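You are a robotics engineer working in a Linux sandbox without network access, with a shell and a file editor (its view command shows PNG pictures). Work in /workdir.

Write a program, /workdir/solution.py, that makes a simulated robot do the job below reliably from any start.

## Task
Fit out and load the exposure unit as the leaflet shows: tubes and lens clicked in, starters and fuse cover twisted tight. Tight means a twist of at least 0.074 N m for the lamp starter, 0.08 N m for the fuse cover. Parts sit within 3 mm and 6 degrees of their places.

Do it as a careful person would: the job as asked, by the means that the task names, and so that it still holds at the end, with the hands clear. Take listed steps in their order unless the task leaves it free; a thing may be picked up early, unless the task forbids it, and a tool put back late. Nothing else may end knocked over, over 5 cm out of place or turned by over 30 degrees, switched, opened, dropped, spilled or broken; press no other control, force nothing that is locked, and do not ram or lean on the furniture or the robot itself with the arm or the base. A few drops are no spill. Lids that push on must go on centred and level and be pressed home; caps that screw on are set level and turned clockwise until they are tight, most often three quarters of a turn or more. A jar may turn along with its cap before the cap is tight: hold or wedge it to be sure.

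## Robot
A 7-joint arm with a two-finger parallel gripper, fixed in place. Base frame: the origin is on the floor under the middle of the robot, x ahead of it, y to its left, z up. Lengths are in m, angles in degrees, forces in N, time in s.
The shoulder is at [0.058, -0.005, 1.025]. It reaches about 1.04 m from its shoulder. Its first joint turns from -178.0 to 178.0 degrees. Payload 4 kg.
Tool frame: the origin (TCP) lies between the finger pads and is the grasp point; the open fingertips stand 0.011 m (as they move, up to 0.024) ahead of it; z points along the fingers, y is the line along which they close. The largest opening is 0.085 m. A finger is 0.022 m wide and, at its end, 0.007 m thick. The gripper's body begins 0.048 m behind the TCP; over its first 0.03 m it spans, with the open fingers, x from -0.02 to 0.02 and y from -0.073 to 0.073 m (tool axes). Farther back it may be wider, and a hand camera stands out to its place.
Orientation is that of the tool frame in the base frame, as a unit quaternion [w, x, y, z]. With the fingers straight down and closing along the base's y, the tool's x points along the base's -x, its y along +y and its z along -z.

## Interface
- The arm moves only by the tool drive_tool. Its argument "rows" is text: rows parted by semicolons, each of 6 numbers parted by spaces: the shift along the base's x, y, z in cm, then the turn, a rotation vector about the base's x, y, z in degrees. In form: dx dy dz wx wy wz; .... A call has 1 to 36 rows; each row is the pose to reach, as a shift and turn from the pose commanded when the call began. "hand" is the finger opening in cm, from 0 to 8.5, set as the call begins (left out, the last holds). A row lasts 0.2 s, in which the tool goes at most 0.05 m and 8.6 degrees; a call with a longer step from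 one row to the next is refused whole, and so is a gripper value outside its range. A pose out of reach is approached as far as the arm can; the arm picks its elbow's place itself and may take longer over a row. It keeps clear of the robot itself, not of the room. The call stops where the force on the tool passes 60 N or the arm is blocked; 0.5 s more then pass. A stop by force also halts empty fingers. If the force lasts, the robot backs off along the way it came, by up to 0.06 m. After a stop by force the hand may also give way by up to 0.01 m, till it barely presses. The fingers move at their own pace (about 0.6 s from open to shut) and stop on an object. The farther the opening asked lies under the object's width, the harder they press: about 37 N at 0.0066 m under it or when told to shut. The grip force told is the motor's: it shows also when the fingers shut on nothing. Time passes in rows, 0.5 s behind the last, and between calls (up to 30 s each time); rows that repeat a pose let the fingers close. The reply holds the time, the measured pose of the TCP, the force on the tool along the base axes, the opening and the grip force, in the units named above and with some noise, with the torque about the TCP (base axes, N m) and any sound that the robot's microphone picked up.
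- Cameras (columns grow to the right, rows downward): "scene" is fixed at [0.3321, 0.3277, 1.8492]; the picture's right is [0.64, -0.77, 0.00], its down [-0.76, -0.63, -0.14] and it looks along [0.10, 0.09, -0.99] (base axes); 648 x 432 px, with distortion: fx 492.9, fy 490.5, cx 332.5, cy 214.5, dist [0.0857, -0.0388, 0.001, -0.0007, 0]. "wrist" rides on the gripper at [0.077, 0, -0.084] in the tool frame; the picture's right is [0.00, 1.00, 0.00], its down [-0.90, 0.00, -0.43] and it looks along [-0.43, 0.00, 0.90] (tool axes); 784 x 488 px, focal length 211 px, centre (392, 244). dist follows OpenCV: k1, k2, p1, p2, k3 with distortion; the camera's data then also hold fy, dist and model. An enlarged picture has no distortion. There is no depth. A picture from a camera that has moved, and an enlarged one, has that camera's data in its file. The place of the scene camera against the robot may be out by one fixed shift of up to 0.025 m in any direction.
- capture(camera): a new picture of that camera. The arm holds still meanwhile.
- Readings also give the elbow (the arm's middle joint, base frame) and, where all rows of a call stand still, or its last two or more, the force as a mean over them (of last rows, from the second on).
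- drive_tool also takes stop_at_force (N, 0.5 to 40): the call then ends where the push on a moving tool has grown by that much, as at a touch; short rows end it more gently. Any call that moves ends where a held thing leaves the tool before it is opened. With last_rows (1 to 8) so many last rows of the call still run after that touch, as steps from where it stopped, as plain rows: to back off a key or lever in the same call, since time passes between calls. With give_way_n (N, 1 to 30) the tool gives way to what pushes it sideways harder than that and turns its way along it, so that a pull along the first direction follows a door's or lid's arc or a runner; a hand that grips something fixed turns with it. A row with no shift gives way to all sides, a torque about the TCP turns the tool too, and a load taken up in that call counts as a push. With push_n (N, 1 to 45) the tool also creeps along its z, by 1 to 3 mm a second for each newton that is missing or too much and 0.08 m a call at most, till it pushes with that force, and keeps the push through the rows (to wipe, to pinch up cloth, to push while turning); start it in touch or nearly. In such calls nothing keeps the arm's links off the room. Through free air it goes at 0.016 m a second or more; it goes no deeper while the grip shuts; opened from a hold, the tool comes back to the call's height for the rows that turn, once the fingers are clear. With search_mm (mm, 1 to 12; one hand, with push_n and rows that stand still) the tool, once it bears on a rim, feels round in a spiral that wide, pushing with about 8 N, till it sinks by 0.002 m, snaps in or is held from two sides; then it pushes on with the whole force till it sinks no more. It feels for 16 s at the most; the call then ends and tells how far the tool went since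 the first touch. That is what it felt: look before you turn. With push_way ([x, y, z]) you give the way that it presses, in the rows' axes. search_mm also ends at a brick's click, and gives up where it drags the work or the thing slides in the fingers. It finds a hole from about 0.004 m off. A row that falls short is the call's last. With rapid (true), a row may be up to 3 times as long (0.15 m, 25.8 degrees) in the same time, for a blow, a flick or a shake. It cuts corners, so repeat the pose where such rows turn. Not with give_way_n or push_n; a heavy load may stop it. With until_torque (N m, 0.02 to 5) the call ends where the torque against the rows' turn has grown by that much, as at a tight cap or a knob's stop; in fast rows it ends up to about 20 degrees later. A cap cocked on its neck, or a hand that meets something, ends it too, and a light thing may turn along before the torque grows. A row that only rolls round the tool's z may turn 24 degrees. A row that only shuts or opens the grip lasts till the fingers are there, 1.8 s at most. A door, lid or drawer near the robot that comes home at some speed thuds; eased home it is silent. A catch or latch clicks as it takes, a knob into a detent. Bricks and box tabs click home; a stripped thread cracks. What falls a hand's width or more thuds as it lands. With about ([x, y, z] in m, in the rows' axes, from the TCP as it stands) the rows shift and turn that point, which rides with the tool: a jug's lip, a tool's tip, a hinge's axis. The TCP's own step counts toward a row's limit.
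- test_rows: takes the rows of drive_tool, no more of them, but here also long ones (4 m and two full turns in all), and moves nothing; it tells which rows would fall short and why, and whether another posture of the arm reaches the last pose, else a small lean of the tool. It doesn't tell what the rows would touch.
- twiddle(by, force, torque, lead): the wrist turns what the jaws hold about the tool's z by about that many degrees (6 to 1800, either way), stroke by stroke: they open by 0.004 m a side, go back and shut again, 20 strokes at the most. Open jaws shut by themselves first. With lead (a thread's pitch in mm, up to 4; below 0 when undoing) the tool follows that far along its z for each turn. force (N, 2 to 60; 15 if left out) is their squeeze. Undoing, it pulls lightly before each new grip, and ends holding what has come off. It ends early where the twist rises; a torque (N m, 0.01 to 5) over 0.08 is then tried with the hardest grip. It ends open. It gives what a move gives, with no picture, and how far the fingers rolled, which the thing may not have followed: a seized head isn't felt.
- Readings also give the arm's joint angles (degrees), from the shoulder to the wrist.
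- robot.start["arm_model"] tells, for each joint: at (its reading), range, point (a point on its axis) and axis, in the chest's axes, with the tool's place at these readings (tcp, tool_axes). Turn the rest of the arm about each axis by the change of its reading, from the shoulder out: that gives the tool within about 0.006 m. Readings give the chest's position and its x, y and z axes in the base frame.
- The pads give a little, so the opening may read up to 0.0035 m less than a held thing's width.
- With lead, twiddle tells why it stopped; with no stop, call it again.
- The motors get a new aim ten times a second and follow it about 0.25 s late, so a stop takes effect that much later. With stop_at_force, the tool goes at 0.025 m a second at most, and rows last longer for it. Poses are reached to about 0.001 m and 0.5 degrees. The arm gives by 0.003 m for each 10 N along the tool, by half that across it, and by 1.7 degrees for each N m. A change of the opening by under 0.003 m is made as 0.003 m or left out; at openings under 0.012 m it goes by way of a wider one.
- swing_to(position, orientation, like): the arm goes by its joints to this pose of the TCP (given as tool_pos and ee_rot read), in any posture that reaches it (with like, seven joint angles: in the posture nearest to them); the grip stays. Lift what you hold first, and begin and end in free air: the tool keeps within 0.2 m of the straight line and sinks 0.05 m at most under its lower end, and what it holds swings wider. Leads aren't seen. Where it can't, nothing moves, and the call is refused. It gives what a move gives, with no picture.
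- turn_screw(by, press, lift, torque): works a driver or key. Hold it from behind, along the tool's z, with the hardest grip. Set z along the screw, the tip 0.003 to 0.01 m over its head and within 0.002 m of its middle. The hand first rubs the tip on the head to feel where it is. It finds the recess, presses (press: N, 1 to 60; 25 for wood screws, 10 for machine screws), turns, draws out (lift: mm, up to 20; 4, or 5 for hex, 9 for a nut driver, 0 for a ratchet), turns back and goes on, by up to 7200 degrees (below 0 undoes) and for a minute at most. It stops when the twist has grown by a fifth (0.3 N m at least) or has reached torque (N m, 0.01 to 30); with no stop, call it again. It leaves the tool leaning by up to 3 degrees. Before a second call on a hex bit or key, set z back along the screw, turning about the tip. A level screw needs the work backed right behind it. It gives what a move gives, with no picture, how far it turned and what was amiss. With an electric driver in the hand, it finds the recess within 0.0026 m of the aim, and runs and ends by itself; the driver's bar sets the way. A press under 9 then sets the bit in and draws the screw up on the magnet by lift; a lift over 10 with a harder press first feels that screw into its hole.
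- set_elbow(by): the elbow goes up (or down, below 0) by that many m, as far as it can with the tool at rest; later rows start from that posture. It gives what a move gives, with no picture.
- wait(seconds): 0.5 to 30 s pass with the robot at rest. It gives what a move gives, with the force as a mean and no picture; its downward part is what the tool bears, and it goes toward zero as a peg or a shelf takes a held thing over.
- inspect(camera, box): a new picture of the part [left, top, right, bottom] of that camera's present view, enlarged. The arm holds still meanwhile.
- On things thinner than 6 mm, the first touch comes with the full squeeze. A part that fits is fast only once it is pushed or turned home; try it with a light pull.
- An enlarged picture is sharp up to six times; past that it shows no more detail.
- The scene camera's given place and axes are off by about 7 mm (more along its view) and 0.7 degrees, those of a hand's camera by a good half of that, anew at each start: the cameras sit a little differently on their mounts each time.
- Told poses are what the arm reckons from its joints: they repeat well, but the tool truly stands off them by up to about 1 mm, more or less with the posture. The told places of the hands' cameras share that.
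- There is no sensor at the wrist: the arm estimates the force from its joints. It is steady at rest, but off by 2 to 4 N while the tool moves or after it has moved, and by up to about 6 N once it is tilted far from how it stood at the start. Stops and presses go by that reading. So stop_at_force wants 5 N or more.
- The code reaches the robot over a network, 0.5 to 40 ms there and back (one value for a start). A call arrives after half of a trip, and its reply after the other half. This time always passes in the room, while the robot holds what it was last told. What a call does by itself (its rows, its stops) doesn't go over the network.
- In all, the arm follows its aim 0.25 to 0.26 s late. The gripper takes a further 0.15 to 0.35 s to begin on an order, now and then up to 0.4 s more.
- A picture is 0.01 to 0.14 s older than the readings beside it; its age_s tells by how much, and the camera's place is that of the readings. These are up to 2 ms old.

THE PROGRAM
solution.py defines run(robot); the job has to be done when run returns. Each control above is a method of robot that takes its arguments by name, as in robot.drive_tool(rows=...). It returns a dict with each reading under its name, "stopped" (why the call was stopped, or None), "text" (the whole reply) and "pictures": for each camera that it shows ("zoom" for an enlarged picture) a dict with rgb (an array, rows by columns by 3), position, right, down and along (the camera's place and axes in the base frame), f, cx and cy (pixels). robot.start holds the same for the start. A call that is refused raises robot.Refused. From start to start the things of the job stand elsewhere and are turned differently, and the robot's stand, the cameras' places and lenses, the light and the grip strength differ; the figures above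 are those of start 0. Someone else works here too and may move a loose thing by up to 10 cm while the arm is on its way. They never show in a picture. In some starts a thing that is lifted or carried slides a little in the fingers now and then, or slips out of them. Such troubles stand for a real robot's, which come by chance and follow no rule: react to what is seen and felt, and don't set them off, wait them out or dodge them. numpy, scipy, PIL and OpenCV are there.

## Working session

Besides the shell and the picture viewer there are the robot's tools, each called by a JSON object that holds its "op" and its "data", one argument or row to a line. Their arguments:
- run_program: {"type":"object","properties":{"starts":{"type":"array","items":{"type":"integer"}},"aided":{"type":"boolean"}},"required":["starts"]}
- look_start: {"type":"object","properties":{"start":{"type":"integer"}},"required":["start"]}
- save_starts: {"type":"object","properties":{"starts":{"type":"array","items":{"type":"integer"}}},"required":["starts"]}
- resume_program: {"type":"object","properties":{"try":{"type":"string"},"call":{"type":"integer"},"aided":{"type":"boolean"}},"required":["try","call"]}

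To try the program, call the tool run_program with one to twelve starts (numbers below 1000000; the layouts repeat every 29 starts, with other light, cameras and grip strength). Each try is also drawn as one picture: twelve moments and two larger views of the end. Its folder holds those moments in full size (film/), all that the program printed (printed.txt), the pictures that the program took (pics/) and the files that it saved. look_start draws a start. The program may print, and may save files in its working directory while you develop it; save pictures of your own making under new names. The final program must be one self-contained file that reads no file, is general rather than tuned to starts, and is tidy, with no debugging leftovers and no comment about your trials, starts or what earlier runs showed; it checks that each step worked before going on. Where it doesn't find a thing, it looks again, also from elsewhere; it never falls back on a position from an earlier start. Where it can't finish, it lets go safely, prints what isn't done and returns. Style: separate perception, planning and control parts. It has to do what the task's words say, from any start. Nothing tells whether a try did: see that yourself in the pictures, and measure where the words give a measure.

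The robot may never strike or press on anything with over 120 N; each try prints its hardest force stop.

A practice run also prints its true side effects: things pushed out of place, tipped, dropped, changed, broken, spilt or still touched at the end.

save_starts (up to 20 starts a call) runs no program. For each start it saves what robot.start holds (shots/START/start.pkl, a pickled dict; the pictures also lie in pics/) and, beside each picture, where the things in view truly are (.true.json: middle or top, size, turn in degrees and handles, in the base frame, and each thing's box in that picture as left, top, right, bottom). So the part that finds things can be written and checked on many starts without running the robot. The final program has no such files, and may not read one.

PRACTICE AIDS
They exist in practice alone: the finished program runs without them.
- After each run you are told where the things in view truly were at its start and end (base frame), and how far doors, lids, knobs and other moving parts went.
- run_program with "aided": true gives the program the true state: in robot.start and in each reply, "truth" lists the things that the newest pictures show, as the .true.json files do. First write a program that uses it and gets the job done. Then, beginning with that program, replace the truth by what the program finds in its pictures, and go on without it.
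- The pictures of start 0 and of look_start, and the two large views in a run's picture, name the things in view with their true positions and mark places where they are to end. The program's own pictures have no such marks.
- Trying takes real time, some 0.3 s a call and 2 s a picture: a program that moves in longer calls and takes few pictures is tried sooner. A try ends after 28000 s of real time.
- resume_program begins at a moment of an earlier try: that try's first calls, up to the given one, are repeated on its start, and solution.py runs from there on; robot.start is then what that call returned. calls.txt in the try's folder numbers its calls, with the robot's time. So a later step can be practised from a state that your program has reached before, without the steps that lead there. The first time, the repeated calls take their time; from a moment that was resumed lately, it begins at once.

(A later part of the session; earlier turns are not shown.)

```bash
cd /workdir; ls; ls src dev runs; wc -l src/* dev/*
```

```text
dev
pics
runs
shots
solution.py
src
start0
tmp
dev:
ba.py
ds.py
fitdim.py
lib0.py
lib1.py
meas.py
p1.py
p2.py
p3.py
p4.py
p5.py
p6.py
p7.py
t1.py
t2.py
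t3.py
t4.py
t5.py
t6.py
t7.py
t8.py

runs:
002_start1
004_start11
005_start11
006_start8
007_start8
008_start12
009_start10
010_start0
010_start1
011_start11
011_start14
011_start17
011_start19
011_start2
011_start21
011_start3
011_start4
011_start5
011_start6
011_start7
011_start8
012_start8

src:
a_geometry.py
b_models.py
c_perception.py
  241 src/a_geometry.py
  164 src/b_models.py
  365 src/c_perception.py
   48 dev/ba.py
   69 dev/ds.py
   37 dev/fitdim.py
   57 dev/lib0.py
   67 dev/lib1.py
   31 dev/meas.py
   18 dev/p1.py
   23 dev/p2.py
   14 dev/p3.py
   20 dev/p4.py
   34 dev/p5.py
   36 dev/p6.py
   15 dev/p7.py
   10 dev/t1.py
   20 dev/t2.py
   26 dev/t3.py
   12 dev/t4.py
   24 dev/t5.py
   31 dev/t6.py
   10 dev/t7.py
   18 dev/t8.py
 1390 total
```

```bash
cd /workdir; cat src/a_geometry.py src/b_models.py
```

```text
"""Fits out and loads the UV exposure unit.

Lengths are in mm and angles in degrees; poses are 4 x 4 matrices in the robot's base frame.
The file has five parts: geometry, models, perception, planning and control.
"""
import cv2
import numpy as np
from scipy.spatial.transform import Rotation

# =====================================================================================
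# Geometry
# =====================================================================================

X, Y, Z = np.eye(3)


def shift(*vector):
    T = np.eye(4)
    T[:3, 3] = np.ravel(vector)
    return T


def spin(vector, about=(0, 0, 0)):
    """Turn by a rotation vector about a point."""
    T = np.eye(4)
    T[:3, :3] = Rotation.from_rotvec(np.radians(vector)).as_matrix()
    T[:3, 3] = about - T[:3, :3] @ about
    return T


def frame(x, y, z, origin):
    T = shift(origin)
    T[:3, :3] = Rotation.from_matrix(np.column_stack([x, y, z])).as_matrix()
    return T


def inverse(T):
    return np.linalg.inv(T)


def apply(T, points):
    return np.asarray(points) @ T[:3, :3].T + T[:3, 3]


def place(T):
    return T[:3, 3]


def length(vectors):
    return np.sqrt(np.einsum('...i,...i', vectors, vectors))


def normed(vectors):
    return vectors / np.maximum(length(vectors), 1e-9)[..., None]


def heading(vector):
    return np.degrees(np.arctan2(vector[1], vector[0]))


def angle(a, b):
    return np.degrees(np.arccos(np.clip(normed(a) @ normed(b), -1, 1)))


def wrapped(degrees, period=360):
    return (degrees + period / 2) % period - period / 2


def step_between(A, B):
    """Shift and rotation vector that lead from pose A to pose B."""
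    turn = Rotation.from_matrix(B[:3, :3] @ A[:3, :3].T).as_rotvec()
    return np.r_[place(B) - place(A), np.degrees(turn)]


def stepped(T, step):
    return shift(step[:3]) @ spin(step[3:], place(T)) @ T


def aligning(a, b, about):
    """Shortest turn about a point that takes direction a to direction b."""
    return spin(normed(np.cross(a, b)) * angle(a, b), about)


def grid(*axes):
    return np.stack(np.meshgrid(*axes, indexing='ij'), -1).reshape(-1, len(axes))


def spaced(low, high, spacing):
    return np.linspace(low, high, int(np.ceil((high - low) / spacing - 1e-9)) + 1)


class Solid:
    """A box or an upright cylinder, for collisions and for what hides what."""

    def __init__(self, pose, half, is_round=False):
        self.pose, self.half, self.is_round = pose, np.array(half, float), is_round

    @staticmethod
    def box(x, y, z):
        low, high = np.sort([x, y, z]).T
        return Solid(shift((low + high) / 2), (high - low) / 2)

    @staticmethod
    def post(radius, z, at=(0, 0)):
        return Solid(shift(*at, np.mean(z)), (radius, radius, (z[1] - z[0]) / 2), True)

    def moved(self, T):
        return Solid(T @ self.pose, self.half, self.is_round)

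    def grown(self, margin):
        return Solid(self.pose, np.maximum(self.half + margin, 0.01), self.is_round)

    def local(self, points):
        return (points - place(self.pose)) @ self.pose[:3, :3]

    def distance(self, points):
        """Signed distance of points from the surface."""
        p = np.abs(self.local(points))
        x, y, z = p[..., 0] - self.half[0], p[..., 1] - self.half[1], p[..., 2] - self.half[2]
        if self.is_round:
            x, y = np.hypot(p[..., 0], p[..., 1]) - self.half[0], -1e3
        outside = np.sqrt(np.maximum(x, 0) ** 2 + np.maximum(y, 0) ** 2 + np.maximum(z, 0) ** 2)
        return outside + np.minimum(np.maximum(np.maximum(x, y), z), 0)

    def shell(self, spacing):
        """Points spread over the surface."""
        if self.is_round:
            rim = spaced(0, 2 * np.pi, spacing / self.half[0])[1:]
            r, a, z = np.vstack([grid(self.half[:1], rim, spaced(-self.half[2], self.half[2], spacing)),
                                 grid(spaced(0, self.half[0], spacing)[:-1], rim[::2], self.half[2] * np.r_[-1, 1])]).T
            points = np.column_stack([r * np.cos(a), r * np.sin(a), z])
        else:
            points = grid(*(spaced(-h, h, spacing) for h in self.half))
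            points = points[(np.abs(points) > self.half - 1e-6).any(1)]
        return apply(self.pose, points)


def moved(solids, T):
    return [solid.moved(T) for solid in solids]


def hidden(eye, points, solids):
    """Which of the points (one row each) have a solid between them and the eye."""
    if not (len(solids) and len(points)):
        return np.zeros(len(points), bool)
    poses, half = np.array([s.pose for s in solids]), np.array([s.half for s in solids])
    rays, centres = points - eye, poses[:, :3, 3] - eye
    distance = length(centres)
    near_ray = centres @ normed(rays).T > np.sqrt(np.maximum(distance ** 2 - length(half) ** 2, 0))[:, None]
    which, ray = np.nonzero(near_ray | (distance < length(half))[:, None])
    start = -np.einsum('si,sij->sj', centres, poses[:, :3, :3])[which]
    way, half = np.einsum('ni,nij->nj', rays[ray], poses[which, :3, :3]) + 1e-9, half[which]
    ends = (-half - start) / way, (half - start) / way
    first, last = np.minimum(*ends).max(1), np.maximum(*ends).min(1)
    a, b = (way[:, :2] ** 2).sum(1), (way[:, :2] * start[:, :2]).sum(1)
    root = np.sqrt(np.maximum(b * b - a * ((start[:, :2] ** 2).sum(1) - half[:, 0] ** 2), 0))
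    is_round = np.array([s.is_round for s in solids])[which]
    first = np.where(is_round, np.maximum(first, (-b - root) / a), first)
    last = np.where(is_round, np.minimum(last, (root - b) / a), last)
    return np.bincount(ray[(first < np.minimum(last - 1e-9, 1)) & (last > 0)], minlength=len(points)) > 0


def gap(points, solids):
    """Smallest distance between the points (last axis but one) and the solids."""
    result = np.full(points.shape[:-2], 1e3)
    for solid in solids:
        result = np.minimum(result, solid.distance(points).min(-1))
    return result


def sweep(profile, sides=48, at=(0, 0), stretch=(0, 0), spacing=2.0):
    """Samples a surface made by sweeping a profile round the z axis.

    A profile row is (half width, z, paint of the band up to the next row); it runs up the outside.
    Four sides give a box, widened by stretch. Returns edge rows (point, tangent times length,
    the two face normals, whether it shows between two visible faces) and patches (point, normal,
    area, paint).
    """
    around = (np.arange(sides) - 0.5) * 2 * np.pi / sides
    corner = np.column_stack([np.cos(around), np.sin(around)]) / (np.cos(np.pi / 4) if sides == 4 else 1)
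    rings = [np.column_stack([corner * (np.array(stretch) + row[0]) + at, np.full(sides, row[1])]) for row in profile]
    facing = np.column_stack([np.cos(around + np.pi / sides), np.sin(around + np.pi / sides)])
    normals = [normed(np.column_stack([facing * (b[1] - a[1]), np.full(sides, a[0] - b[0])]))
               for a, b in zip(profile, profile[1:])]
    edges, patches = [], []

    def add_edge(a, b, one, other, marked):
        count = max(1, round(length(b - a) / spacing))
        edges.extend(np.r_[a + (b - a) * (k + 0.5) / count, (b - a) / count, one, other, marked] for k in range(count))

    for k, normal in enumerate(normals):
        low, high = rings[k], rings[k + 1]
        low_next, high_next = np.roll(low, -1, 0), np.roll(high, -1, 0)
        for i in range(sides):
            if k > 0:
                marked = profile[k][2] != profile[k - 1][2] or normal[i] @ normals[k - 1][i] < 0.5
                add_edge(low[i], low_next[i], normal[i], normals[k - 1][i], marked)
            for index, ring, ring_next in ((0, low, low_next), (-1, high, high_next)):
                if k == index % len(normals) and profile[index][0] > 0 and profile[index][2] != ANY:
                    add_edge(ring[i], ring_next[i], normal[i], normal[i], True)
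            if abs(normal[i, 2]) < 0.9 and profile[k][2] != ANY:
                add_edge(low[i], high[i], normal[i], normal[i - 1], normal[i] @ normal[i - 1] < 0.5)
            rows = max(1, round(length(high[i] - low[i]) / spacing))
            for s in (np.arange(rows) + 0.5) / rows:
                a, b = low[i] + s * (high[i] - low[i]), low_next[i] + s * (high_next[i] - low_next[i])
                count = max(1, round(length(b - a) / spacing))
                area = length(b - a) / count * length(high[i] - low[i]) / rows
                patches.extend(np.r_[a + (b - a) * (j + 0.5) / count, normal[i], area, profile[k][2]]
                               for j in range(count))
    return np.array(edges), np.array(patches)


class Shape:
    """How a rigid thing looks (swept surfaces) and the room that it takes (solids)."""

    def __init__(self, surfaces, solids):
        self.edges, patches = (np.vstack(rows) for rows in zip(*surfaces))
        self.solids, self.radius = solids, length(self.edges[:, :3]).max()
        self.cores = [solid.grown(-1.2) for solid in solids] if len(solids) > 1 else []
        self.levels = [(self.edges[:, :3] * self.edges[:, k:k + 3]).sum(1) for k in (6, 9)]
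        patches = patches[patches[:, 7] != ANY]
        self.patches = patches[np.random.default_rng(0).choice(len(patches), 500, p=patches[:, 6] / patches[:, 6].sum())]
        self.patches[:, 6] = patches[:, 6].sum() / 500

    def outline(self, pose, eye):
        """Points and tangents of the edges that show from the eye."""
        eye, e = apply(inverse(pose), eye), self.edges
        one, other = (e[:, k:k + 3] @ eye > level for k, level in zip((6, 9), self.levels))
        e = e[(one != other) | (one & (e[:, 12] > 0))]
        e = e[~hidden(eye, e[:, :3], self.cores)]
        return apply(pose, e[:, :3]), e[:, 3:6] @ pose[:3, :3].T

    def skin(self, pose, eye):
        """Points, apparent areas and paints of the patches that show from the eye."""
        eye, p = apply(inverse(pose), eye), self.patches
        facing = (normed(eye - p[:, :3]) * p[:, 3:6]).sum(1)
        keep = facing > 0.15
        keep[keep] = ~hidden(eye, p[keep, :3], self.cores)
        return apply(pose, p[keep, :3]), (facing * p[:, 6])[keep], p[keep, 7].astype(int)


# =====================================================================================
# Models. The bench frame has its origin in the middle of the lamp well, level with the board's top;
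# x runs toward the control panel and y toward the leaflet.
# =====================================================================================

ANY, CREAM, GREEN, VIOLET, RED, PINK, BROWN, WOOD, DARK, METAL, WHITE, BLUE, PLY, BAIZE = range(14)

# Each paint's log red/green, log blue/green and log brightness in white light, then their spreads.
PAINTS = np.array([[0, 0, 0, 1, 1, 2],
                   [0.05, -0.135, 0.3, 0.035, 0.04, 0.4], [-0.55, -0.41, -0.5, 0.2, 0.12, 0.45],
                   [0.07, 0.25, 0.2, 0.05, 0.07, 0.5], [1.1, -0.08, -0.4, 0.45, 0.16, 0.6],
                   [0.81, 0.4, -0.35, 0.15, 0.11, 0.5], [0.25, -0.22, -0.46, 0.05, 0.06, 0.35],
                   [0.27, -0.43, -0.2, 0.08, 0.08, 0.5], [0, 0.01, -0.75, 0.05, 0.07, 0.45],
                   [0.03, -0.05, 0, 0.06, 0.1, 0.7], [0.01, -0.03, 0.4, 0.04, 0.055, 0.35],
                   [-0.1, 0.14, -0.6, 0.04, 0.05, 0.45], [0.13, -0.22, 0, 0.035, 0.04, 0.6],
                   [-0.11, -0.07, -0.1, 0.03, 0.035, 0.6]], np.float32)

SOCKETS = [(181, 75), (131, 75), (181, 25), (131, 25)]
POST, STUB, HOLDER = (136, -50), (185, -75), (-153.5, -120.4)
CLIP_ROWS = [60, 20, -20, -60]
TABLE, WELL, PANEL = -12, 7, 48
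BOARD_X, BOARD_Y = (-398.5, 501.5), (-210, 120)


def square_frame(outer, inner, z):
    return [Solid.box(*sides, z) for s in (-1, 1)
            for sides in [((-outer, outer), (s * inner, s * outer)), ((s * inner, s * outer), (-outer, outer))]]


def unit_shape():
    body = sweep([(104, 2.5, BLUE), (104, PANEL, BLUE), (60, PANEL, ANY)], 4, (51, 0), (51, 0), 4)
    surfaces = [[rows[(rows[:, 0] > 108) | (rows[:, 2] < 40)] for rows in body],
                sweep([(104, PANEL, ANY), (104, 52, BLUE), (101.3, 54.4, BLUE), (100, 54.4, BLUE), (98.2, 52, BLUE),
                       (98.2, PANEL, BLUE), (90, PANEL, BLUE), (90, WELL, METAL), (0, WELL, METAL)], 4, spacing=4),
                sweep([(9, PANEL, DARK), (9, 72.2, DARK), (5.25, 72.2, DARK)], 32, POST),
                sweep([(5.5, PANEL, WHITE), (5.5, 55.2, WHITE), (0, 55.2, WHITE)], 24, STUB)]
    surfaces += [sweep([(15, PANEL, DARK), (15, 56.2, DARK), (11.25, 56.2, DARK)], 32, at) for at in SOCKETS]
    solids = square_frame(104, 90, (0, PANEL)) + square_frame(104, 98, (PANEL - 4, 54.4))
    solids += [Solid.box((100, 206), (-104, 104), (0, PANEL)), Solid.box((-95, 95), (-95, 95), (0, WELL)),
               Solid.post(9, (40, 72.2), POST), Solid.post(5.5, (40, 57), STUB)]
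    solids += [Solid.post(15, (40, 56.2), at) for at in SOCKETS]
    solids += [Solid.box((side * 56, side * 77), (-73, 73), (0, 28)) for side in (-1, 1)]
    solids += [Solid.box((side * 69, side * 77), (-73, 73), (0, 36)) for side in (-1, 1)]
    return Shape(surfaces, solids)


def board_shape():
    middle, half = np.mean([BOARD_X, BOARD_Y], 1), np.ptp([BOARD_X, BOARD_Y], axis=1) / 2
    surfaces = [sweep([(100, TABLE, PLY), (100, 0, PLY), (0, 0, PLY)], 4, middle, half - 100, 10),
                sweep([(11, 0, WOOD), (11, 14, WOOD), (5.7, 14, WOOD)], 32, HOLDER)]
    solids = [Solid.box(BOARD_X, BOARD_Y, (TABLE - 5, 0)), Solid.post(11, (-5, 14), HOLDER)]
    solids += [Solid.box((x - 4.5, x + 4.5), (y + side * 8, y + side * 14), (-5, 12))
               for x in (-88, 22, 82, 192) for y in (-140, -187) for side in (-1, 1)]
    return Shape(surfaces, solids)


UNIT, BOARD = unit_shape(), board_shape()
TABLE_TOP = Solid.box((-600, 900), (-265, 700), (-60, TABLE))
KEEP_OUT = [Solid(shift(65, 122, 0) @ spin(-29 * X) @ shift(0, 50, 150), (270, 50, 170)),
            Solid.box((620, 900), (-265, 700), (-60, 70))]


class Kind:
    """A sort of loose part. Its z axis points up when it is fitted; a tube's runs along the tube."""

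    def __init__(self, name, count, keys, profile, sides=48, extra=(), solids=None):
        self.name, self.count, self.keys, self.square = name, count, keys, sides == 4
        self.radius, self.half = max(row[0] for row in profile), -min(row[1] for row in profile)
        self.shape = Shape([sweep(profile, sides, spacing=4 if self.half > 20 or self.square else 1.5), *extra],
                           solids or [Solid.post(self.radius, (-self.half, self.half))])


def tray(outer, inner, half, floor):
    return square_frame(outer, inner, (-half, half)) + [Solid.box((-outer, outer), (-outer, outer), (-half, floor))]


TUBE = Kind('lamp tube', 4, [VIOLET], [(0, -67.7, METAL), (7.9, -67.7, METAL), (7.9, -55.7, VIOLET),
                                     (7.9, 55.7, METAL), (7.9, 67.7, METAL), (0, 67.7, METAL)])
STARTER = Kind('starter', 4, [GREEN, GREEN, CREAM], [(0, -17, CREAM), (9.5, -17, CREAM), (10.7, -15.7, CREAM), (10.7, 3.1, GREEN),
                                     (10.7, 9.9, CREAM), (10.7, 15.9, CREAM), (9.6, 17, CREAM), (0, 17, CREAM)])
FUSE = Kind('fuse', 1, [WHITE], [(0, -19, WHITE), (4.2, -19, METAL), (5.1, -18, METAL), (5.1, -10.1, WHITE),
                               (5.1, 10.1, METAL), (5.1, 18, METAL), (4.2, 19, WHITE), (0, 19, WHITE)], 32)
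LENS = Kind('pilot lens', 1, [RED], [(0, -10, RED), (10.5, -10, RED), (10.5, 2, ANY), (9, 7, RED), (0, 10, RED)])
COVER = Kind('fuse cover', 1, [DARK], [(9.7, -15, DARK), (13.9, -15, DARK), (13.9, 13, ANY), (12.1, 15, DARK),
                                     (0, 15, DARK)], 12)
GLASS = Kind('glass top', 1, [WHITE], [(83, -8.5, ANY), (97, -8.5, WHITE), (97, 8.5, WHITE), (83, 8.5, WHITE),
                                     (83, -7, WHITE)], 4, [sweep([(21, -5.5, DARK), (0, -5.5, DARK)], 32)],
             tray(97, 83, 8.5, -5.3))
SCREEN = Kind('screen', 1, [PINK], [(0, -13, WOOD), (80, -13, WOOD), (80, 13, WOOD), (62, 13, WOOD), (62, -10.5, PINK),
                                  (0, -10.5, PINK)], 4, solids=tray(80, 62, 13, -11))
PAD = Kind('pressure pad', 1, [BROWN], [(0, -37, DARK), (58.7, -37, DARK), (58.7, -15.7, BROWN), (59, -9.2, BROWN),
                                      (0, -9.2, BROWN)], 4,
           [sweep([(7, -9.2, ANY), (7, -9, METAL), (7, 34.8, METAL), (0, 37.5, METAL)], 24)],
           [Solid.box((-59, 59), (-59, 59), (-37, -9.2)), Solid.post(7, (-20, 37))])
RING = Kind('ring weight', 2, [DARK], [(7.85, -8, DARK), (26, -8, DARK), (26, 8, DARK), (7.85, 8, DARK)])
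KINDS = [GLASS, SCREEN, PAD, TUBE, RING, STARTER, LENS, COVER, FUSE]
REVERSIBLE = (TUBE, FUSE, RING)


def resting_turns(kind):
    """The ways in which a part may lie about, as turns in the bench frame."""
    def round_about(tilts, count, span=360):
        return [spin(Z * a) @ spin(Y * tilt) for tilt in tilts for a in np.arange(count) * span / count]

    if kind.square:
        level = round_about([0], 18, 90)
        return level + ([T @ spin(way * 10) for T in level[::2] for way in (X, -X, Y, -Y)] if kind is PAD else [])
    if kind is TUBE:
        return round_about([90], 45, 180)
    if kind is RING:
        return [np.eye(4)] + round_about([22], 8) + round_about([90], 8, 180)
    if kind is FUSE:
        return [np.eye(4)] + round_about([90], 12, 180) + round_about([68], 12)
    return round_about([0] if kind is LENS else [0, 180], 1) + round_about([90], 24) + round_about([65, 115], 12)


def ground(points):
    """Height of the broad surface under points of the bench frame."""
    x, y = points[..., 0], points[..., 1]
    on_board = (x > BOARD_X[0]) & (x < BOARD_X[1]) & (y > BOARD_Y[0]) & (y < BOARD_Y[1])
    on_unit = (np.abs(x - 51) < 155) & (np.abs(y) < 104)
    in_well = (np.abs(x) < 90) & (np.abs(y) < 90)
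    return np.where(in_well, WELL, np.where(on_unit, PANEL, np.where(on_board, 0, TABLE)))


class Thing:
    """A loose part, and where it is believed to be."""

    def __init__(self, kind, pose, score=1.0):
        self.kind, self.pose, self.score, self.fitted = kind, pose, score, False

    @property
    def solids(self):
        return moved(self.kind.shape.solids, self.pose)


def finger_lead(opening):
    """How much farther the finger tips stand out than when the hand is wide open."""
    return np.sqrt(57.5 ** 2 - (37 - (85 - opening) / 2) ** 2) - 44


def link(a, b, half_width, half_thickness):
    """A bar in the hand's y-z plane from a to b."""
    a, b = np.r_[0, a], np.r_[0, b]
    along = normed(b - a)
    return Solid(frame(X, np.cross(along, X), along, (a + b) / 2), (half_width, half_thickness, length(b - a) / 2))


def finger_solids(opening):
    half, lead, solids = opening / 2, finger_lead(opening), []
    for s in (-1, 1):
        solids += [Solid.box((-11, 11), (s * half, s * (half + 7)), (lead - 26.5, lead + 11)),
                   link((s * (half + 9), lead + 3), (s * (half + 13), lead - 28), 7, 4),
                   link((s * (half + 10), lead - 31), (s * (half + 31), lead - 38), 13.5, 8),
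                   link((s * (half + 7), lead - 40), (s * 13, -78), 19.5, 6),
                   link((s * (half + 26), lead - 38), (s * (61 - (85 - opening) * 0.1), -87 + (85 - opening) * 0.26), 13.5, 6)]
    return solids


HAND_BODY = [Solid.box((-37.5, 37.5), (-43, 43), (-150, -65)), Solid.box((-14, 14), (-68, 68), (-96, -66)),
             Solid.box((-62, -35), (-30, 30), (-145, -98)), Solid.box((35, 80), (-46, 46), (-170, -135)),
             Solid.box((62, 102), (-23, 23), (-135, -76)), Solid.post(47, (-350, -150))]
```

```bash
cd /workdir; cat src/c_perception.py
```

```text
# =====================================================================================
# Perception
# =====================================================================================

class View:
    """One picture and the camera that took it. fingers: the solids of the hand that may show in it."""

    def __init__(self, rgb, focal, centre, camera, fingers=(), tint=np.zeros(3)):
        self.rgb, self.f, self.centre = np.asarray(rgb, np.float32), focal, np.array(centre)
        self.camera, self.fingers, self.tint = camera, list(fingers), tint
        smooth = cv2.GaussianBlur(self.rgb, (0, 0), 0.8)
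        level = cv2.GaussianBlur(self.rgb, (0, 0), 3) + 20
        self.slopes = [cv2.Sobel(smooth, -1, dx, 1 - dx, scale=1 / 8) / level for dx in (1, 0)]
        self.grain = max(float(np.median(length(self.slopes[0][::4, ::4]))), 0.004)

    @staticmethod
    def of(picture, mount=np.eye(4), fingers=(), tint=np.zeros(3)):
        rgb, focal, centre = picture['rgb'], picture['f'], (picture['cx'], picture['cy'])
        if 'dist' in picture:
            lens = np.array([[focal, 0, centre[0]], [0, picture.get('fy', focal), centre[1]], [0, 0, 1]])
            plain = np.array([[focal, 0, centre[0]], [0, focal, centre[1]], [0, 0, 1]])
            rgb = cv2.undistort(np.ascontiguousarray(rgb), lens, np.array(picture['dist'], float), None, plain)
        told = frame(picture['right'], picture['down'], picture['along'], np.array(picture['position']) * 1000)
        return View(rgb, focal, centre, told @ mount, fingers, tint)

    def window(self, point, radius, pixel):
        """The neighbourhood of a point, resampled to pixels of the given size."""
        zoom, half = 1 / (pixel * self.scale(point)), int(radius / pixel)
        corner = self.project(point) * zoom - half
        source = cv2.GaussianBlur(self.rgb, (0, 0), max(0.4 / zoom, 0.3))
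        rgb = cv2.warpAffine(source, np.c_[np.eye(2) * zoom, -corner], (2 * half + 1,) * 2, borderMode=cv2.BORDER_REPLICATE)
        return View(rgb, self.f * zoom, self.centre * zoom - corner, self.camera, self.fingers, self.tint)

    def colours(self, points):
        return sample(self.rgb, self.project(points)[None])[0]

    @property
    def eye(self):
        return place(self.camera)

    def project(self, points):
        p = (points - self.eye) @ self.camera[:3, :3]
        return p[..., :2] * (self.f / np.maximum(p[..., 2:], 1)) + self.centre

    def scale(self, points):
        """Pixels per mm at the points."""
        return self.f / np.maximum((points - self.eye) @ self.camera[:3, 2], 1)

    def frames(self, points, border=3):
        pixels = self.project(points)
        return ((pixels > border) & (pixels < np.array(self.rgb.shape[1::-1]) - 1 - border)).all(-1)

    def shows(self, points, blockers=(), border=3):
        """Which of the points (one row each) are in the picture and not covered."""
        seen = self.frames(points, border)
        seen[seen] = ~hidden(self.eye, points[seen], self.fingers + list(blockers))
        return seen


def sample(image, pixels):
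    """Image values at a two-dimensional array of pixel positions."""
    return cv2.remap(image, pixels.astype(np.float32), None, cv2.INTER_LINEAR, borderMode=cv2.BORDER_CONSTANT)


def hues(rgb):
    logs = np.log(rgb + 8)
    return np.stack([logs[..., 0] - logs[..., 1], logs[..., 2] - logs[..., 1], logs.mean(-1)], -1)


def paintedness(rgb, tint):
    """For each paint, how much more a colour looks like it than like the bench."""
    miss = ((hues(rgb) - tint).astype(np.float32)[..., None, :] - PAINTS[:, :3]) / PAINTS[:, 3:]
    likeness = np.exp(-0.5 * (miss * miss).sum(-1))
    backdrop = likeness[..., [BLUE, PLY, BAIZE]]
    rival = backdrop.sum(-1, keepdims=True) + 0.05 + likeness
    rival[..., [BLUE, PLY, BAIZE]] -= backdrop
    return likeness / rival


def tint_of(views, bench):
    """The light's colour and the camera's gain, from the blue of the control panel."""
    points = apply(bench, grid(spaced(112, 200, 4), spaced(-98, 98, 4), [PANEL]))
    colours = np.vstack([view.colours(points)[view.shows(points)] for view in views])
    return np.median(hues(colours), 0) - PAINTS[BLUE, :3]


class Probe:
    """The picture's edges found across a shape's outline, within a reach."""

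    def __init__(self, view, shape, pose, reach, blockers=()):
        points, tangents = shape.outline(pose, view.eye)
        seen = view.shows(points, blockers)
        self.view, self.points = view, points[seen]
        self.count = len(self.points)
        if not self.count:
            return
        pixels = view.project(self.points)
        along = view.project(self.points + tangents[seen]) - pixels
        self.weight, along = np.minimum(length(along) / 8, 1), normed(along)
        across = along[:, ::-1] * [-1, 1]
        scale = view.scale(self.points)
        self.reach = np.clip(reach * np.median(scale), 2.5, 90)
        offsets = np.arange(-np.ceil(self.reach) - 2, np.ceil(self.reach) + 2.5)
        strip = pixels[:, None] + across[:, None] * offsets[:, None]
        gx, gy = (sum(sample(slope, strip + along[:, None] * k) for k in (-2, 0, 2)) / 3 for slope in view.slopes)
        strength = length(gx * across[:, None, :1] + gy * across[:, None, 1:])
        sideways = length(gx * along[:, None, :1] + gy * along[:, None, 1:])[:, 1:-1]
        before, here, after = strength[:, :-2], strength[:, 1:-1], strength[:, 2:]
        is_peak = (here >= before) & (here > after) & (here > 2.5 * view.grain) & (here > 1.8 * sideways)
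        self.offsets = offsets[1:-1] + is_peak * 0.5 * (before - after) / np.minimum(before - 2 * here + after, -1e-6)
        self.peaks = is_peak * here / (here + 8 * view.grain)
        depthward = -((pixels - view.centre) * across).sum(1) / view.f
        self.slope = np.column_stack([across, depthward]) @ view.camera[:3, :3].T * scale[:, None]

    def motion(self, about):
        """Pixels across the outline per mm and degree that the shape moves."""
        return np.hstack([self.slope, np.radians(np.cross(self.points - about, self.slope))])

    def match(self, expected, width):
        """The best edge near each expected offset, and the trust that it deserves."""
        miss = (self.offsets - expected[:, None]) / width
        best = (self.peaks * np.exp(-0.5 * miss ** 2)).argmax(1)
        rows = np.arange(self.count)
        return self.offsets[rows, best], self.peaks[rows, best] / (1 + 2 * miss[rows, best] ** 2) ** 2

    def tally(self, expected, width):
        """For each row of expected offsets, how much of the outline lies near an edge."""
        columns = self.peaks.shape[1]
        nearby = cv2.dilate(self.peaks.astype(np.float32), np.ones((1, 2 * int(width) + 1)))
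        nearby = cv2.GaussianBlur(nearby, (0, 1), max(width / 2, 0.5)) * self.weight[:, None].astype(np.float32)
        index = np.clip(np.rint(expected + (columns - 1) / 2), 0, columns - 1).astype(np.int32)
        return nearby.ravel()[index + np.arange(self.count, dtype=np.int32) * columns].sum(1)


def search(shape, pose, views, steps, grain, blockers=()):
    """The pose, out of small steps from the given one, whose outline best lies on edges. grain: their spacing."""
    reach = length(steps[:, :3]).max() + np.radians(length(steps[:, 3:]).max()) * shape.radius + grain
    score = np.zeros(len(steps))
    for view in views:
        probe = Probe(view, shape, pose, reach, blockers)
        if probe.count:
            expected = steps.astype(np.float32) @ probe.motion(place(pose)).T.astype(np.float32)
            score += probe.tally(expected, 0.5 * grain * np.median(view.scale(probe.points)))
    return stepped(pose, steps[score.argmax()])


def solve(probes, jacobians, stiffness, pull):
    """The parameter step that best lays the outlines on edges; the prior is stiffness @ step = pull."""
    step = np.zeros(stiffness.shape[1])
    for share in np.geomspace(1, 0.25, 10):
        A, b = stiffness.T @ stiffness, stiffness.T @ pull
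        for probe, J in zip(probes, jacobians):
            offsets, trust = probe.match(J @ step, max(probe.reach * share, 1))
            weighted = J.T * (trust * probe.weight)
            A, b = A + weighted @ J, b + weighted @ offsets
        step = np.linalg.solve(A, b)
    return step


def refine(shape, pose, views, spread, reach, blockers=(), axes=np.eye(4)):
    """Fits a shape's pose to the edges in the views. spread: how far off it may be along and about the axes."""
    stiffness = np.kron(np.eye(2), axes[:3, :3].T) / np.array(spread)[:, None]
    start = pose
    for each in (reach, reach / 2, min(reach / 4, 0.8)):
        probes = [p for p in (Probe(view, shape, pose, each, blockers) for view in views) if p.count]
        pose = stepped(pose, solve(probes, [p.motion(place(pose)) for p in probes], stiffness,
                                   stiffness @ step_between(pose, start)))
    return pose


def support(shape, pose, views, blockers=()):
    """The share of a shape's outline that lies on edges, and how many pixels of outline are seen."""
    found = total = 0
    for view in views:
        probe = Probe(view, shape, pose, 0.5, blockers)
        if probe.count:
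            found += (probe.weight * np.minimum(2 * probe.match(np.zeros(probe.count), probe.reach)[1], 1)).sum()
            total += probe.weight.sum()
    return found / max(total, 1e-6), total * 8


def locate_unit(bench, view, reach, blockers=()):
    """The bench's pose as one view has it, up to a reach from the given one."""
    for span, grain in ((reach, max(reach / 6, 1)), (2, 0.7)):
        across = spaced(-span, span, grain)
        steps = grid(across, across, across[::2], [0], [0], across[::2] / 4)
        bench = search(UNIT, bench, [view], steps, grain, blockers)
    return refine(UNIT, bench, [view], (3, 3, 3, 0.7, 0.7, 1), 1.5, blockers)


def calibrate(bench, views, sightings):
    """Fits the bench's pose and the wrist camera's mount to each view's own sighting. Returns both."""
    spread = np.r_[20, 20, 20, 0.01, 0.01, 5, 4, 4, 4, 1, 1, 1, np.tile([0.25] * 3 + [0.03] * 3, len(views))]
    probes = [Probe(view, UNIT, seen, 0.5) for view, seen in zip(views, sightings)]
    matches = [probe.match(np.zeros(probe.count), 1.5) for probe in probes]
    mount = np.eye(4)
    for _ in range(3):
        A, b = np.diag(spread ** -2), np.zeros(len(spread))
        b[6:12] = step_between(mount, np.eye(4)) / spread[6:12] ** 2
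        for k, (view, seen, probe, (offsets, trust)) in enumerate(zip(views, sightings, probes, matches)):
            J = np.zeros((probe.count, len(spread)))
            J[:, :6] = probe.motion(place(seen))
            J[:, 6:12] = J[:, 12 + 6 * k:18 + 6 * k] = -probe.motion(view.eye) @ np.kron(np.eye(2), view.camera[:3, :3])
            expected = view.camera @ inverse(view.camera @ mount) @ bench
            weighted = J.T * (trust * probe.weight)
            A, b = A + weighted @ J, b + weighted @ (offsets - J[:, :6] @ step_between(seen, expected))
        step = np.linalg.solve(A, b)
        bench, mount = stepped(bench, step[:6]), stepped(mount, step[6:12])
    return bench, mount


def resemblance(shape, pose, views, blockers=()):
    """From 0 to 1, how well the views show the shape at this pose, by its edges and its paints."""
    agreement, area = np.zeros(len(PAINTS)), np.zeros(len(PAINTS))
    for view in views:
        points, areas, paints = shape.skin(pose, view.eye)
        seen = view.shows(points, blockers)
        if seen.any():
            likeness = paintedness(view.colours(points[seen]), view.tint)[np.arange(seen.sum()), paints[seen]]
            agreement += np.bincount(paints[seen], likeness * areas[seen], len(PAINTS))
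            area += np.bincount(paints[seen], areas[seen], len(PAINTS))
    if area.sum() < 60:
        return 0.0
    weight = np.sqrt(area) * np.where(np.arange(len(PAINTS)) == METAL, 0.3, 1)
    paint = weight @ (agreement / np.maximum(area, 1e-6)) / weight.sum()
    return support(shape, pose, views, blockers)[0] * min(0.25 + paint * 1.25, 1)


def seeds(kind, bench, views, blockers, region, on_unit):
    """Bench points near which the kind's key paints show, the likeliest first."""
    cell = 2 if kind.shape.radius < 25 else 4
    xs, ys = (np.arange(low, high, cell) for low, high in region)
    points = grid(xs, ys, [0.0])
    heights = ground(points)
    points[:, 2] = heights + {PAD: 28, GLASS: 25, SCREEN: 2}.get(kind, 14)
    world, total, count = apply(bench, points), np.zeros(len(points)), np.zeros(len(points))
    for view in views:
        seen = np.flatnonzero(view.frames(world) & ((heights <= 0) | on_unit))
        columns, rows = np.rint(view.project(world[seen])).astype(int).T
        likeness = paintedness(view.rgb[rows, columns], view.tint)[:, kind.keys].sum(1)
        clear = np.ones(len(seen), bool)
        clear[likeness > 0.1] = view.shows(world[seen[likeness > 0.1]], blockers)
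        total[seen] += likeness * clear
        count[seen] += clear
    level = (total / np.maximum(count, 1)).reshape(len(xs), len(ys)).astype(np.float32)
    size = int((2 if kind.square else 1.4) * kind.radius / cell) | 1
    level = cv2.blur(level, (size, size))
    if not kind.square:
        level = cv2.morphologyEx(level, cv2.MORPH_TOPHAT, np.ones((4 * size + 1,) * 2))
    level = level.ravel()
    for _ in range(2 * kind.count + 8):
        best = level.argmax()
        if level[best] < 0.1:
            return
        yield points[best]
        level[length(points[:, :2] - points[best, :2]) < max(kind.radius * 1.5, 14, kind.half * 0.5)] = 0


def evidence(window):
    """Per pixel: the likeness to each paint, then the edge strength in eight directions."""
    gx, gy = window.slopes
    edges = [length(gx * np.cos(a) + gy * np.sin(a)) for a in np.arange(8, dtype=np.float32) * np.pi / 8]
    edges = [np.maximum(a - b, 0) / (a + 0.06) for a, b in zip(edges, edges[4:] + edges[:4])]
    return np.dstack([paintedness(window.rgb, window.tint), cv2.dilate(np.dstack(edges), np.ones((2, 2)))])


def guesses(kind, bench, seed, views, blockers, count=3):
    """The resting poses at a bench point that best fit the views."""
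    pixel = float(np.clip(kind.shape.radius / 30, 0.6, 2))
    span = 66 if kind is TUBE else 14 + 0.4 * kind.radius
    offsets = grid(*[spaced(-span, span, min(2.5 * pixel, 3))] * 2, [0.0])
    centre = apply(bench, seed)
    windows = [view.window(centre, kind.shape.radius + 1.2 * span + 12, pixel) for view in views]
    maps, ranked = [evidence(window) for window in windows], []
    for turn in resting_turns(kind):
        near = offsets if kind.square else offsets[kind.shape.solids[0].distance(offsets @ turn[:3, :3]) < 9]
        spots, body = near + seed * [1, 1, 0], apply(turn, kind.shape.patches[:40, :3]) * [0.8, 0.8, 1]
        lowest = apply(turn, kind.shape.edges[:, :3])[:, 2].min()
        spots[:, 2] = (ground(spots[:, None] + body) - body[:, 2]).max(1) + body[:, 2].min() - lowest
        pose, score, weight = bench @ shift(seed) @ turn, np.zeros(len(spots)), 1e-6
        for view, window, layers in zip(views, windows, maps):
            outline, tangents = kind.shape.outline(pose, view.eye)
            skin, areas, paints = kind.shape.skin(pose, view.eye)
            along = window.project(outline + tangents) - window.project(outline)
            directions = np.rint(np.arctan2(along[:, 1], along[:, 0]) * 8 / np.pi + 4).astype(int) % 8
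            a, b = evenly(length(along), 60), evenly(areas / np.sqrt(np.bincount(paints, areas)[paints]), 60)
            points, layer = np.vstack([outline[a], skin[b]]), np.r_[directions[a] + len(PAINTS), paints[b]]
            seen = view.shows(points, blockers)
            moves = window.project(apply(bench, spots)) - window.project(centre)
            strides = np.array([1, len(layers)]) * layers.shape[2]
            index = np.rint(window.project(points[seen])).astype(int) @ strides + layer[seen]
            score += layers.take(index + (np.rint(moves).astype(int) @ strides)[:, None], mode='clip').sum(1)
            weight += 0.7 * seen.sum() + 0.3 * len(seen)
        ranked.append((score.max() / weight, bench @ shift(spots[score.argmax()]) @ turn))
    ranked.sort(key=lambda entry: -entry[0])
    DEBUG(kind,seed,ranked[:3]) #DBG
    return [pose for score, pose in ranked[:count] if score > max(0.88 * ranked[0][0], 0.25)]


def evenly(weights, count):
    """Indices of so many samples, spread by weight."""
    return np.searchsorted(np.cumsum(weights), (np.arange(count) + 0.5) / count * weights.sum())


def settle(kind, bench, pose):
    """The pose exactly level and on the ground, if the part is about so; else None."""
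    axis = pose[:3, 2]
    ideal = np.sign(axis[2]) * Z if abs(axis[2]) > 0.7 else normed(axis * [1, 1, 0])
    local = inverse(bench) @ aligning(axis, ideal, place(pose)) @ pose
    rise = ground(place(local)) + (kind.half if abs(axis[2]) > 0.7 else kind.radius - 0.2) - local[2, 3]
    if angle(axis, ideal) < 120 / kind.shape.radius and abs(rise) < 2.5:
        return bench @ shift(rise * Z) @ local
    return None


def pin_down(kind, bench, pose, views, blockers, spread=4.0):
    """Fits a part from a rough pose. Returns the pose and its resemblance."""
    twist = np.degrees(spread / kind.shape.radius)
    pose = refine(kind.shape, pose, views, [spread] * 3 + [twist] * 3, spread, blockers)
    if kind is COVER:
        pose = max((refine(kind.shape, pose @ spin(Z * a), views, (1, 1, 1, 5, 5, 10), 1, blockers) for a in (0, 15)),
                   key=lambda each: support(kind.shape, each, views, blockers))
    score, level = resemblance(kind.shape, pose, views, blockers), settle(kind, bench, pose)
    if level is not None:
        level = refine(kind.shape, level, views, (2, 2, 0.05, 0.03, 0.03, twist), 1.2, blockers)
        level_score = resemblance(kind.shape, level, views, blockers)
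        if level_score > score - 0.04:
            return level, level_score
    return pose, score


def best_views(views, point, blockers, count=3):
    seeing = [view for view in views if view.shows(point[None], blockers, 6)[0]]
    return sorted(seeing, key=lambda view: -view.scale(point) * normed(view.eye - point)[2] ** 2)[:count]


def detect(kind, wanted, bench, views, fixtures, others, region, on_unit=False):
    """Up to so many parts of a kind in a region of the bench, apart from the other things."""
    found = []
    for seed in seeds(kind, bench, views, fixtures + [s.grown(2) for t in others for s in t.solids], region, on_unit):
        point = apply(bench, seed)
        if any(gap(point[None], thing.solids) < 6 for thing in found if thing.score > 0.7):
            continue
        blockers = fixtures + [s for thing in others for s in thing.solids]
        near = best_views(views, point, blockers)
        fits = [pin_down(kind, bench, pose, near, blockers) for pose in guesses(kind, bench, seed, near, blockers)]
        DEBUG(kind,seed,[f[::-1] for f in fits]) #DBG
        if fits:
            found.append(Thing(kind, *max(fits, key=lambda fit: fit[1])))
            found = distinct(found, others)
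        if sum(thing.score > 0.72 for thing in found) >= wanted:
            break
    return found[:wanted]


def distinct(candidates, others):
    """The convincing candidates that don't take the room of a better one or of another thing."""
    kept = []
    for thing in sorted(candidates, key=lambda each: -each.score):
        inside = np.vstack([solid.grown(-3).shell(8) for solid in thing.solids])
        if thing.score > 0.45 and gap(inside, [s for other in kept + others for s in other.solids]) > 0:
            kept.append(thing)
    return kept
```

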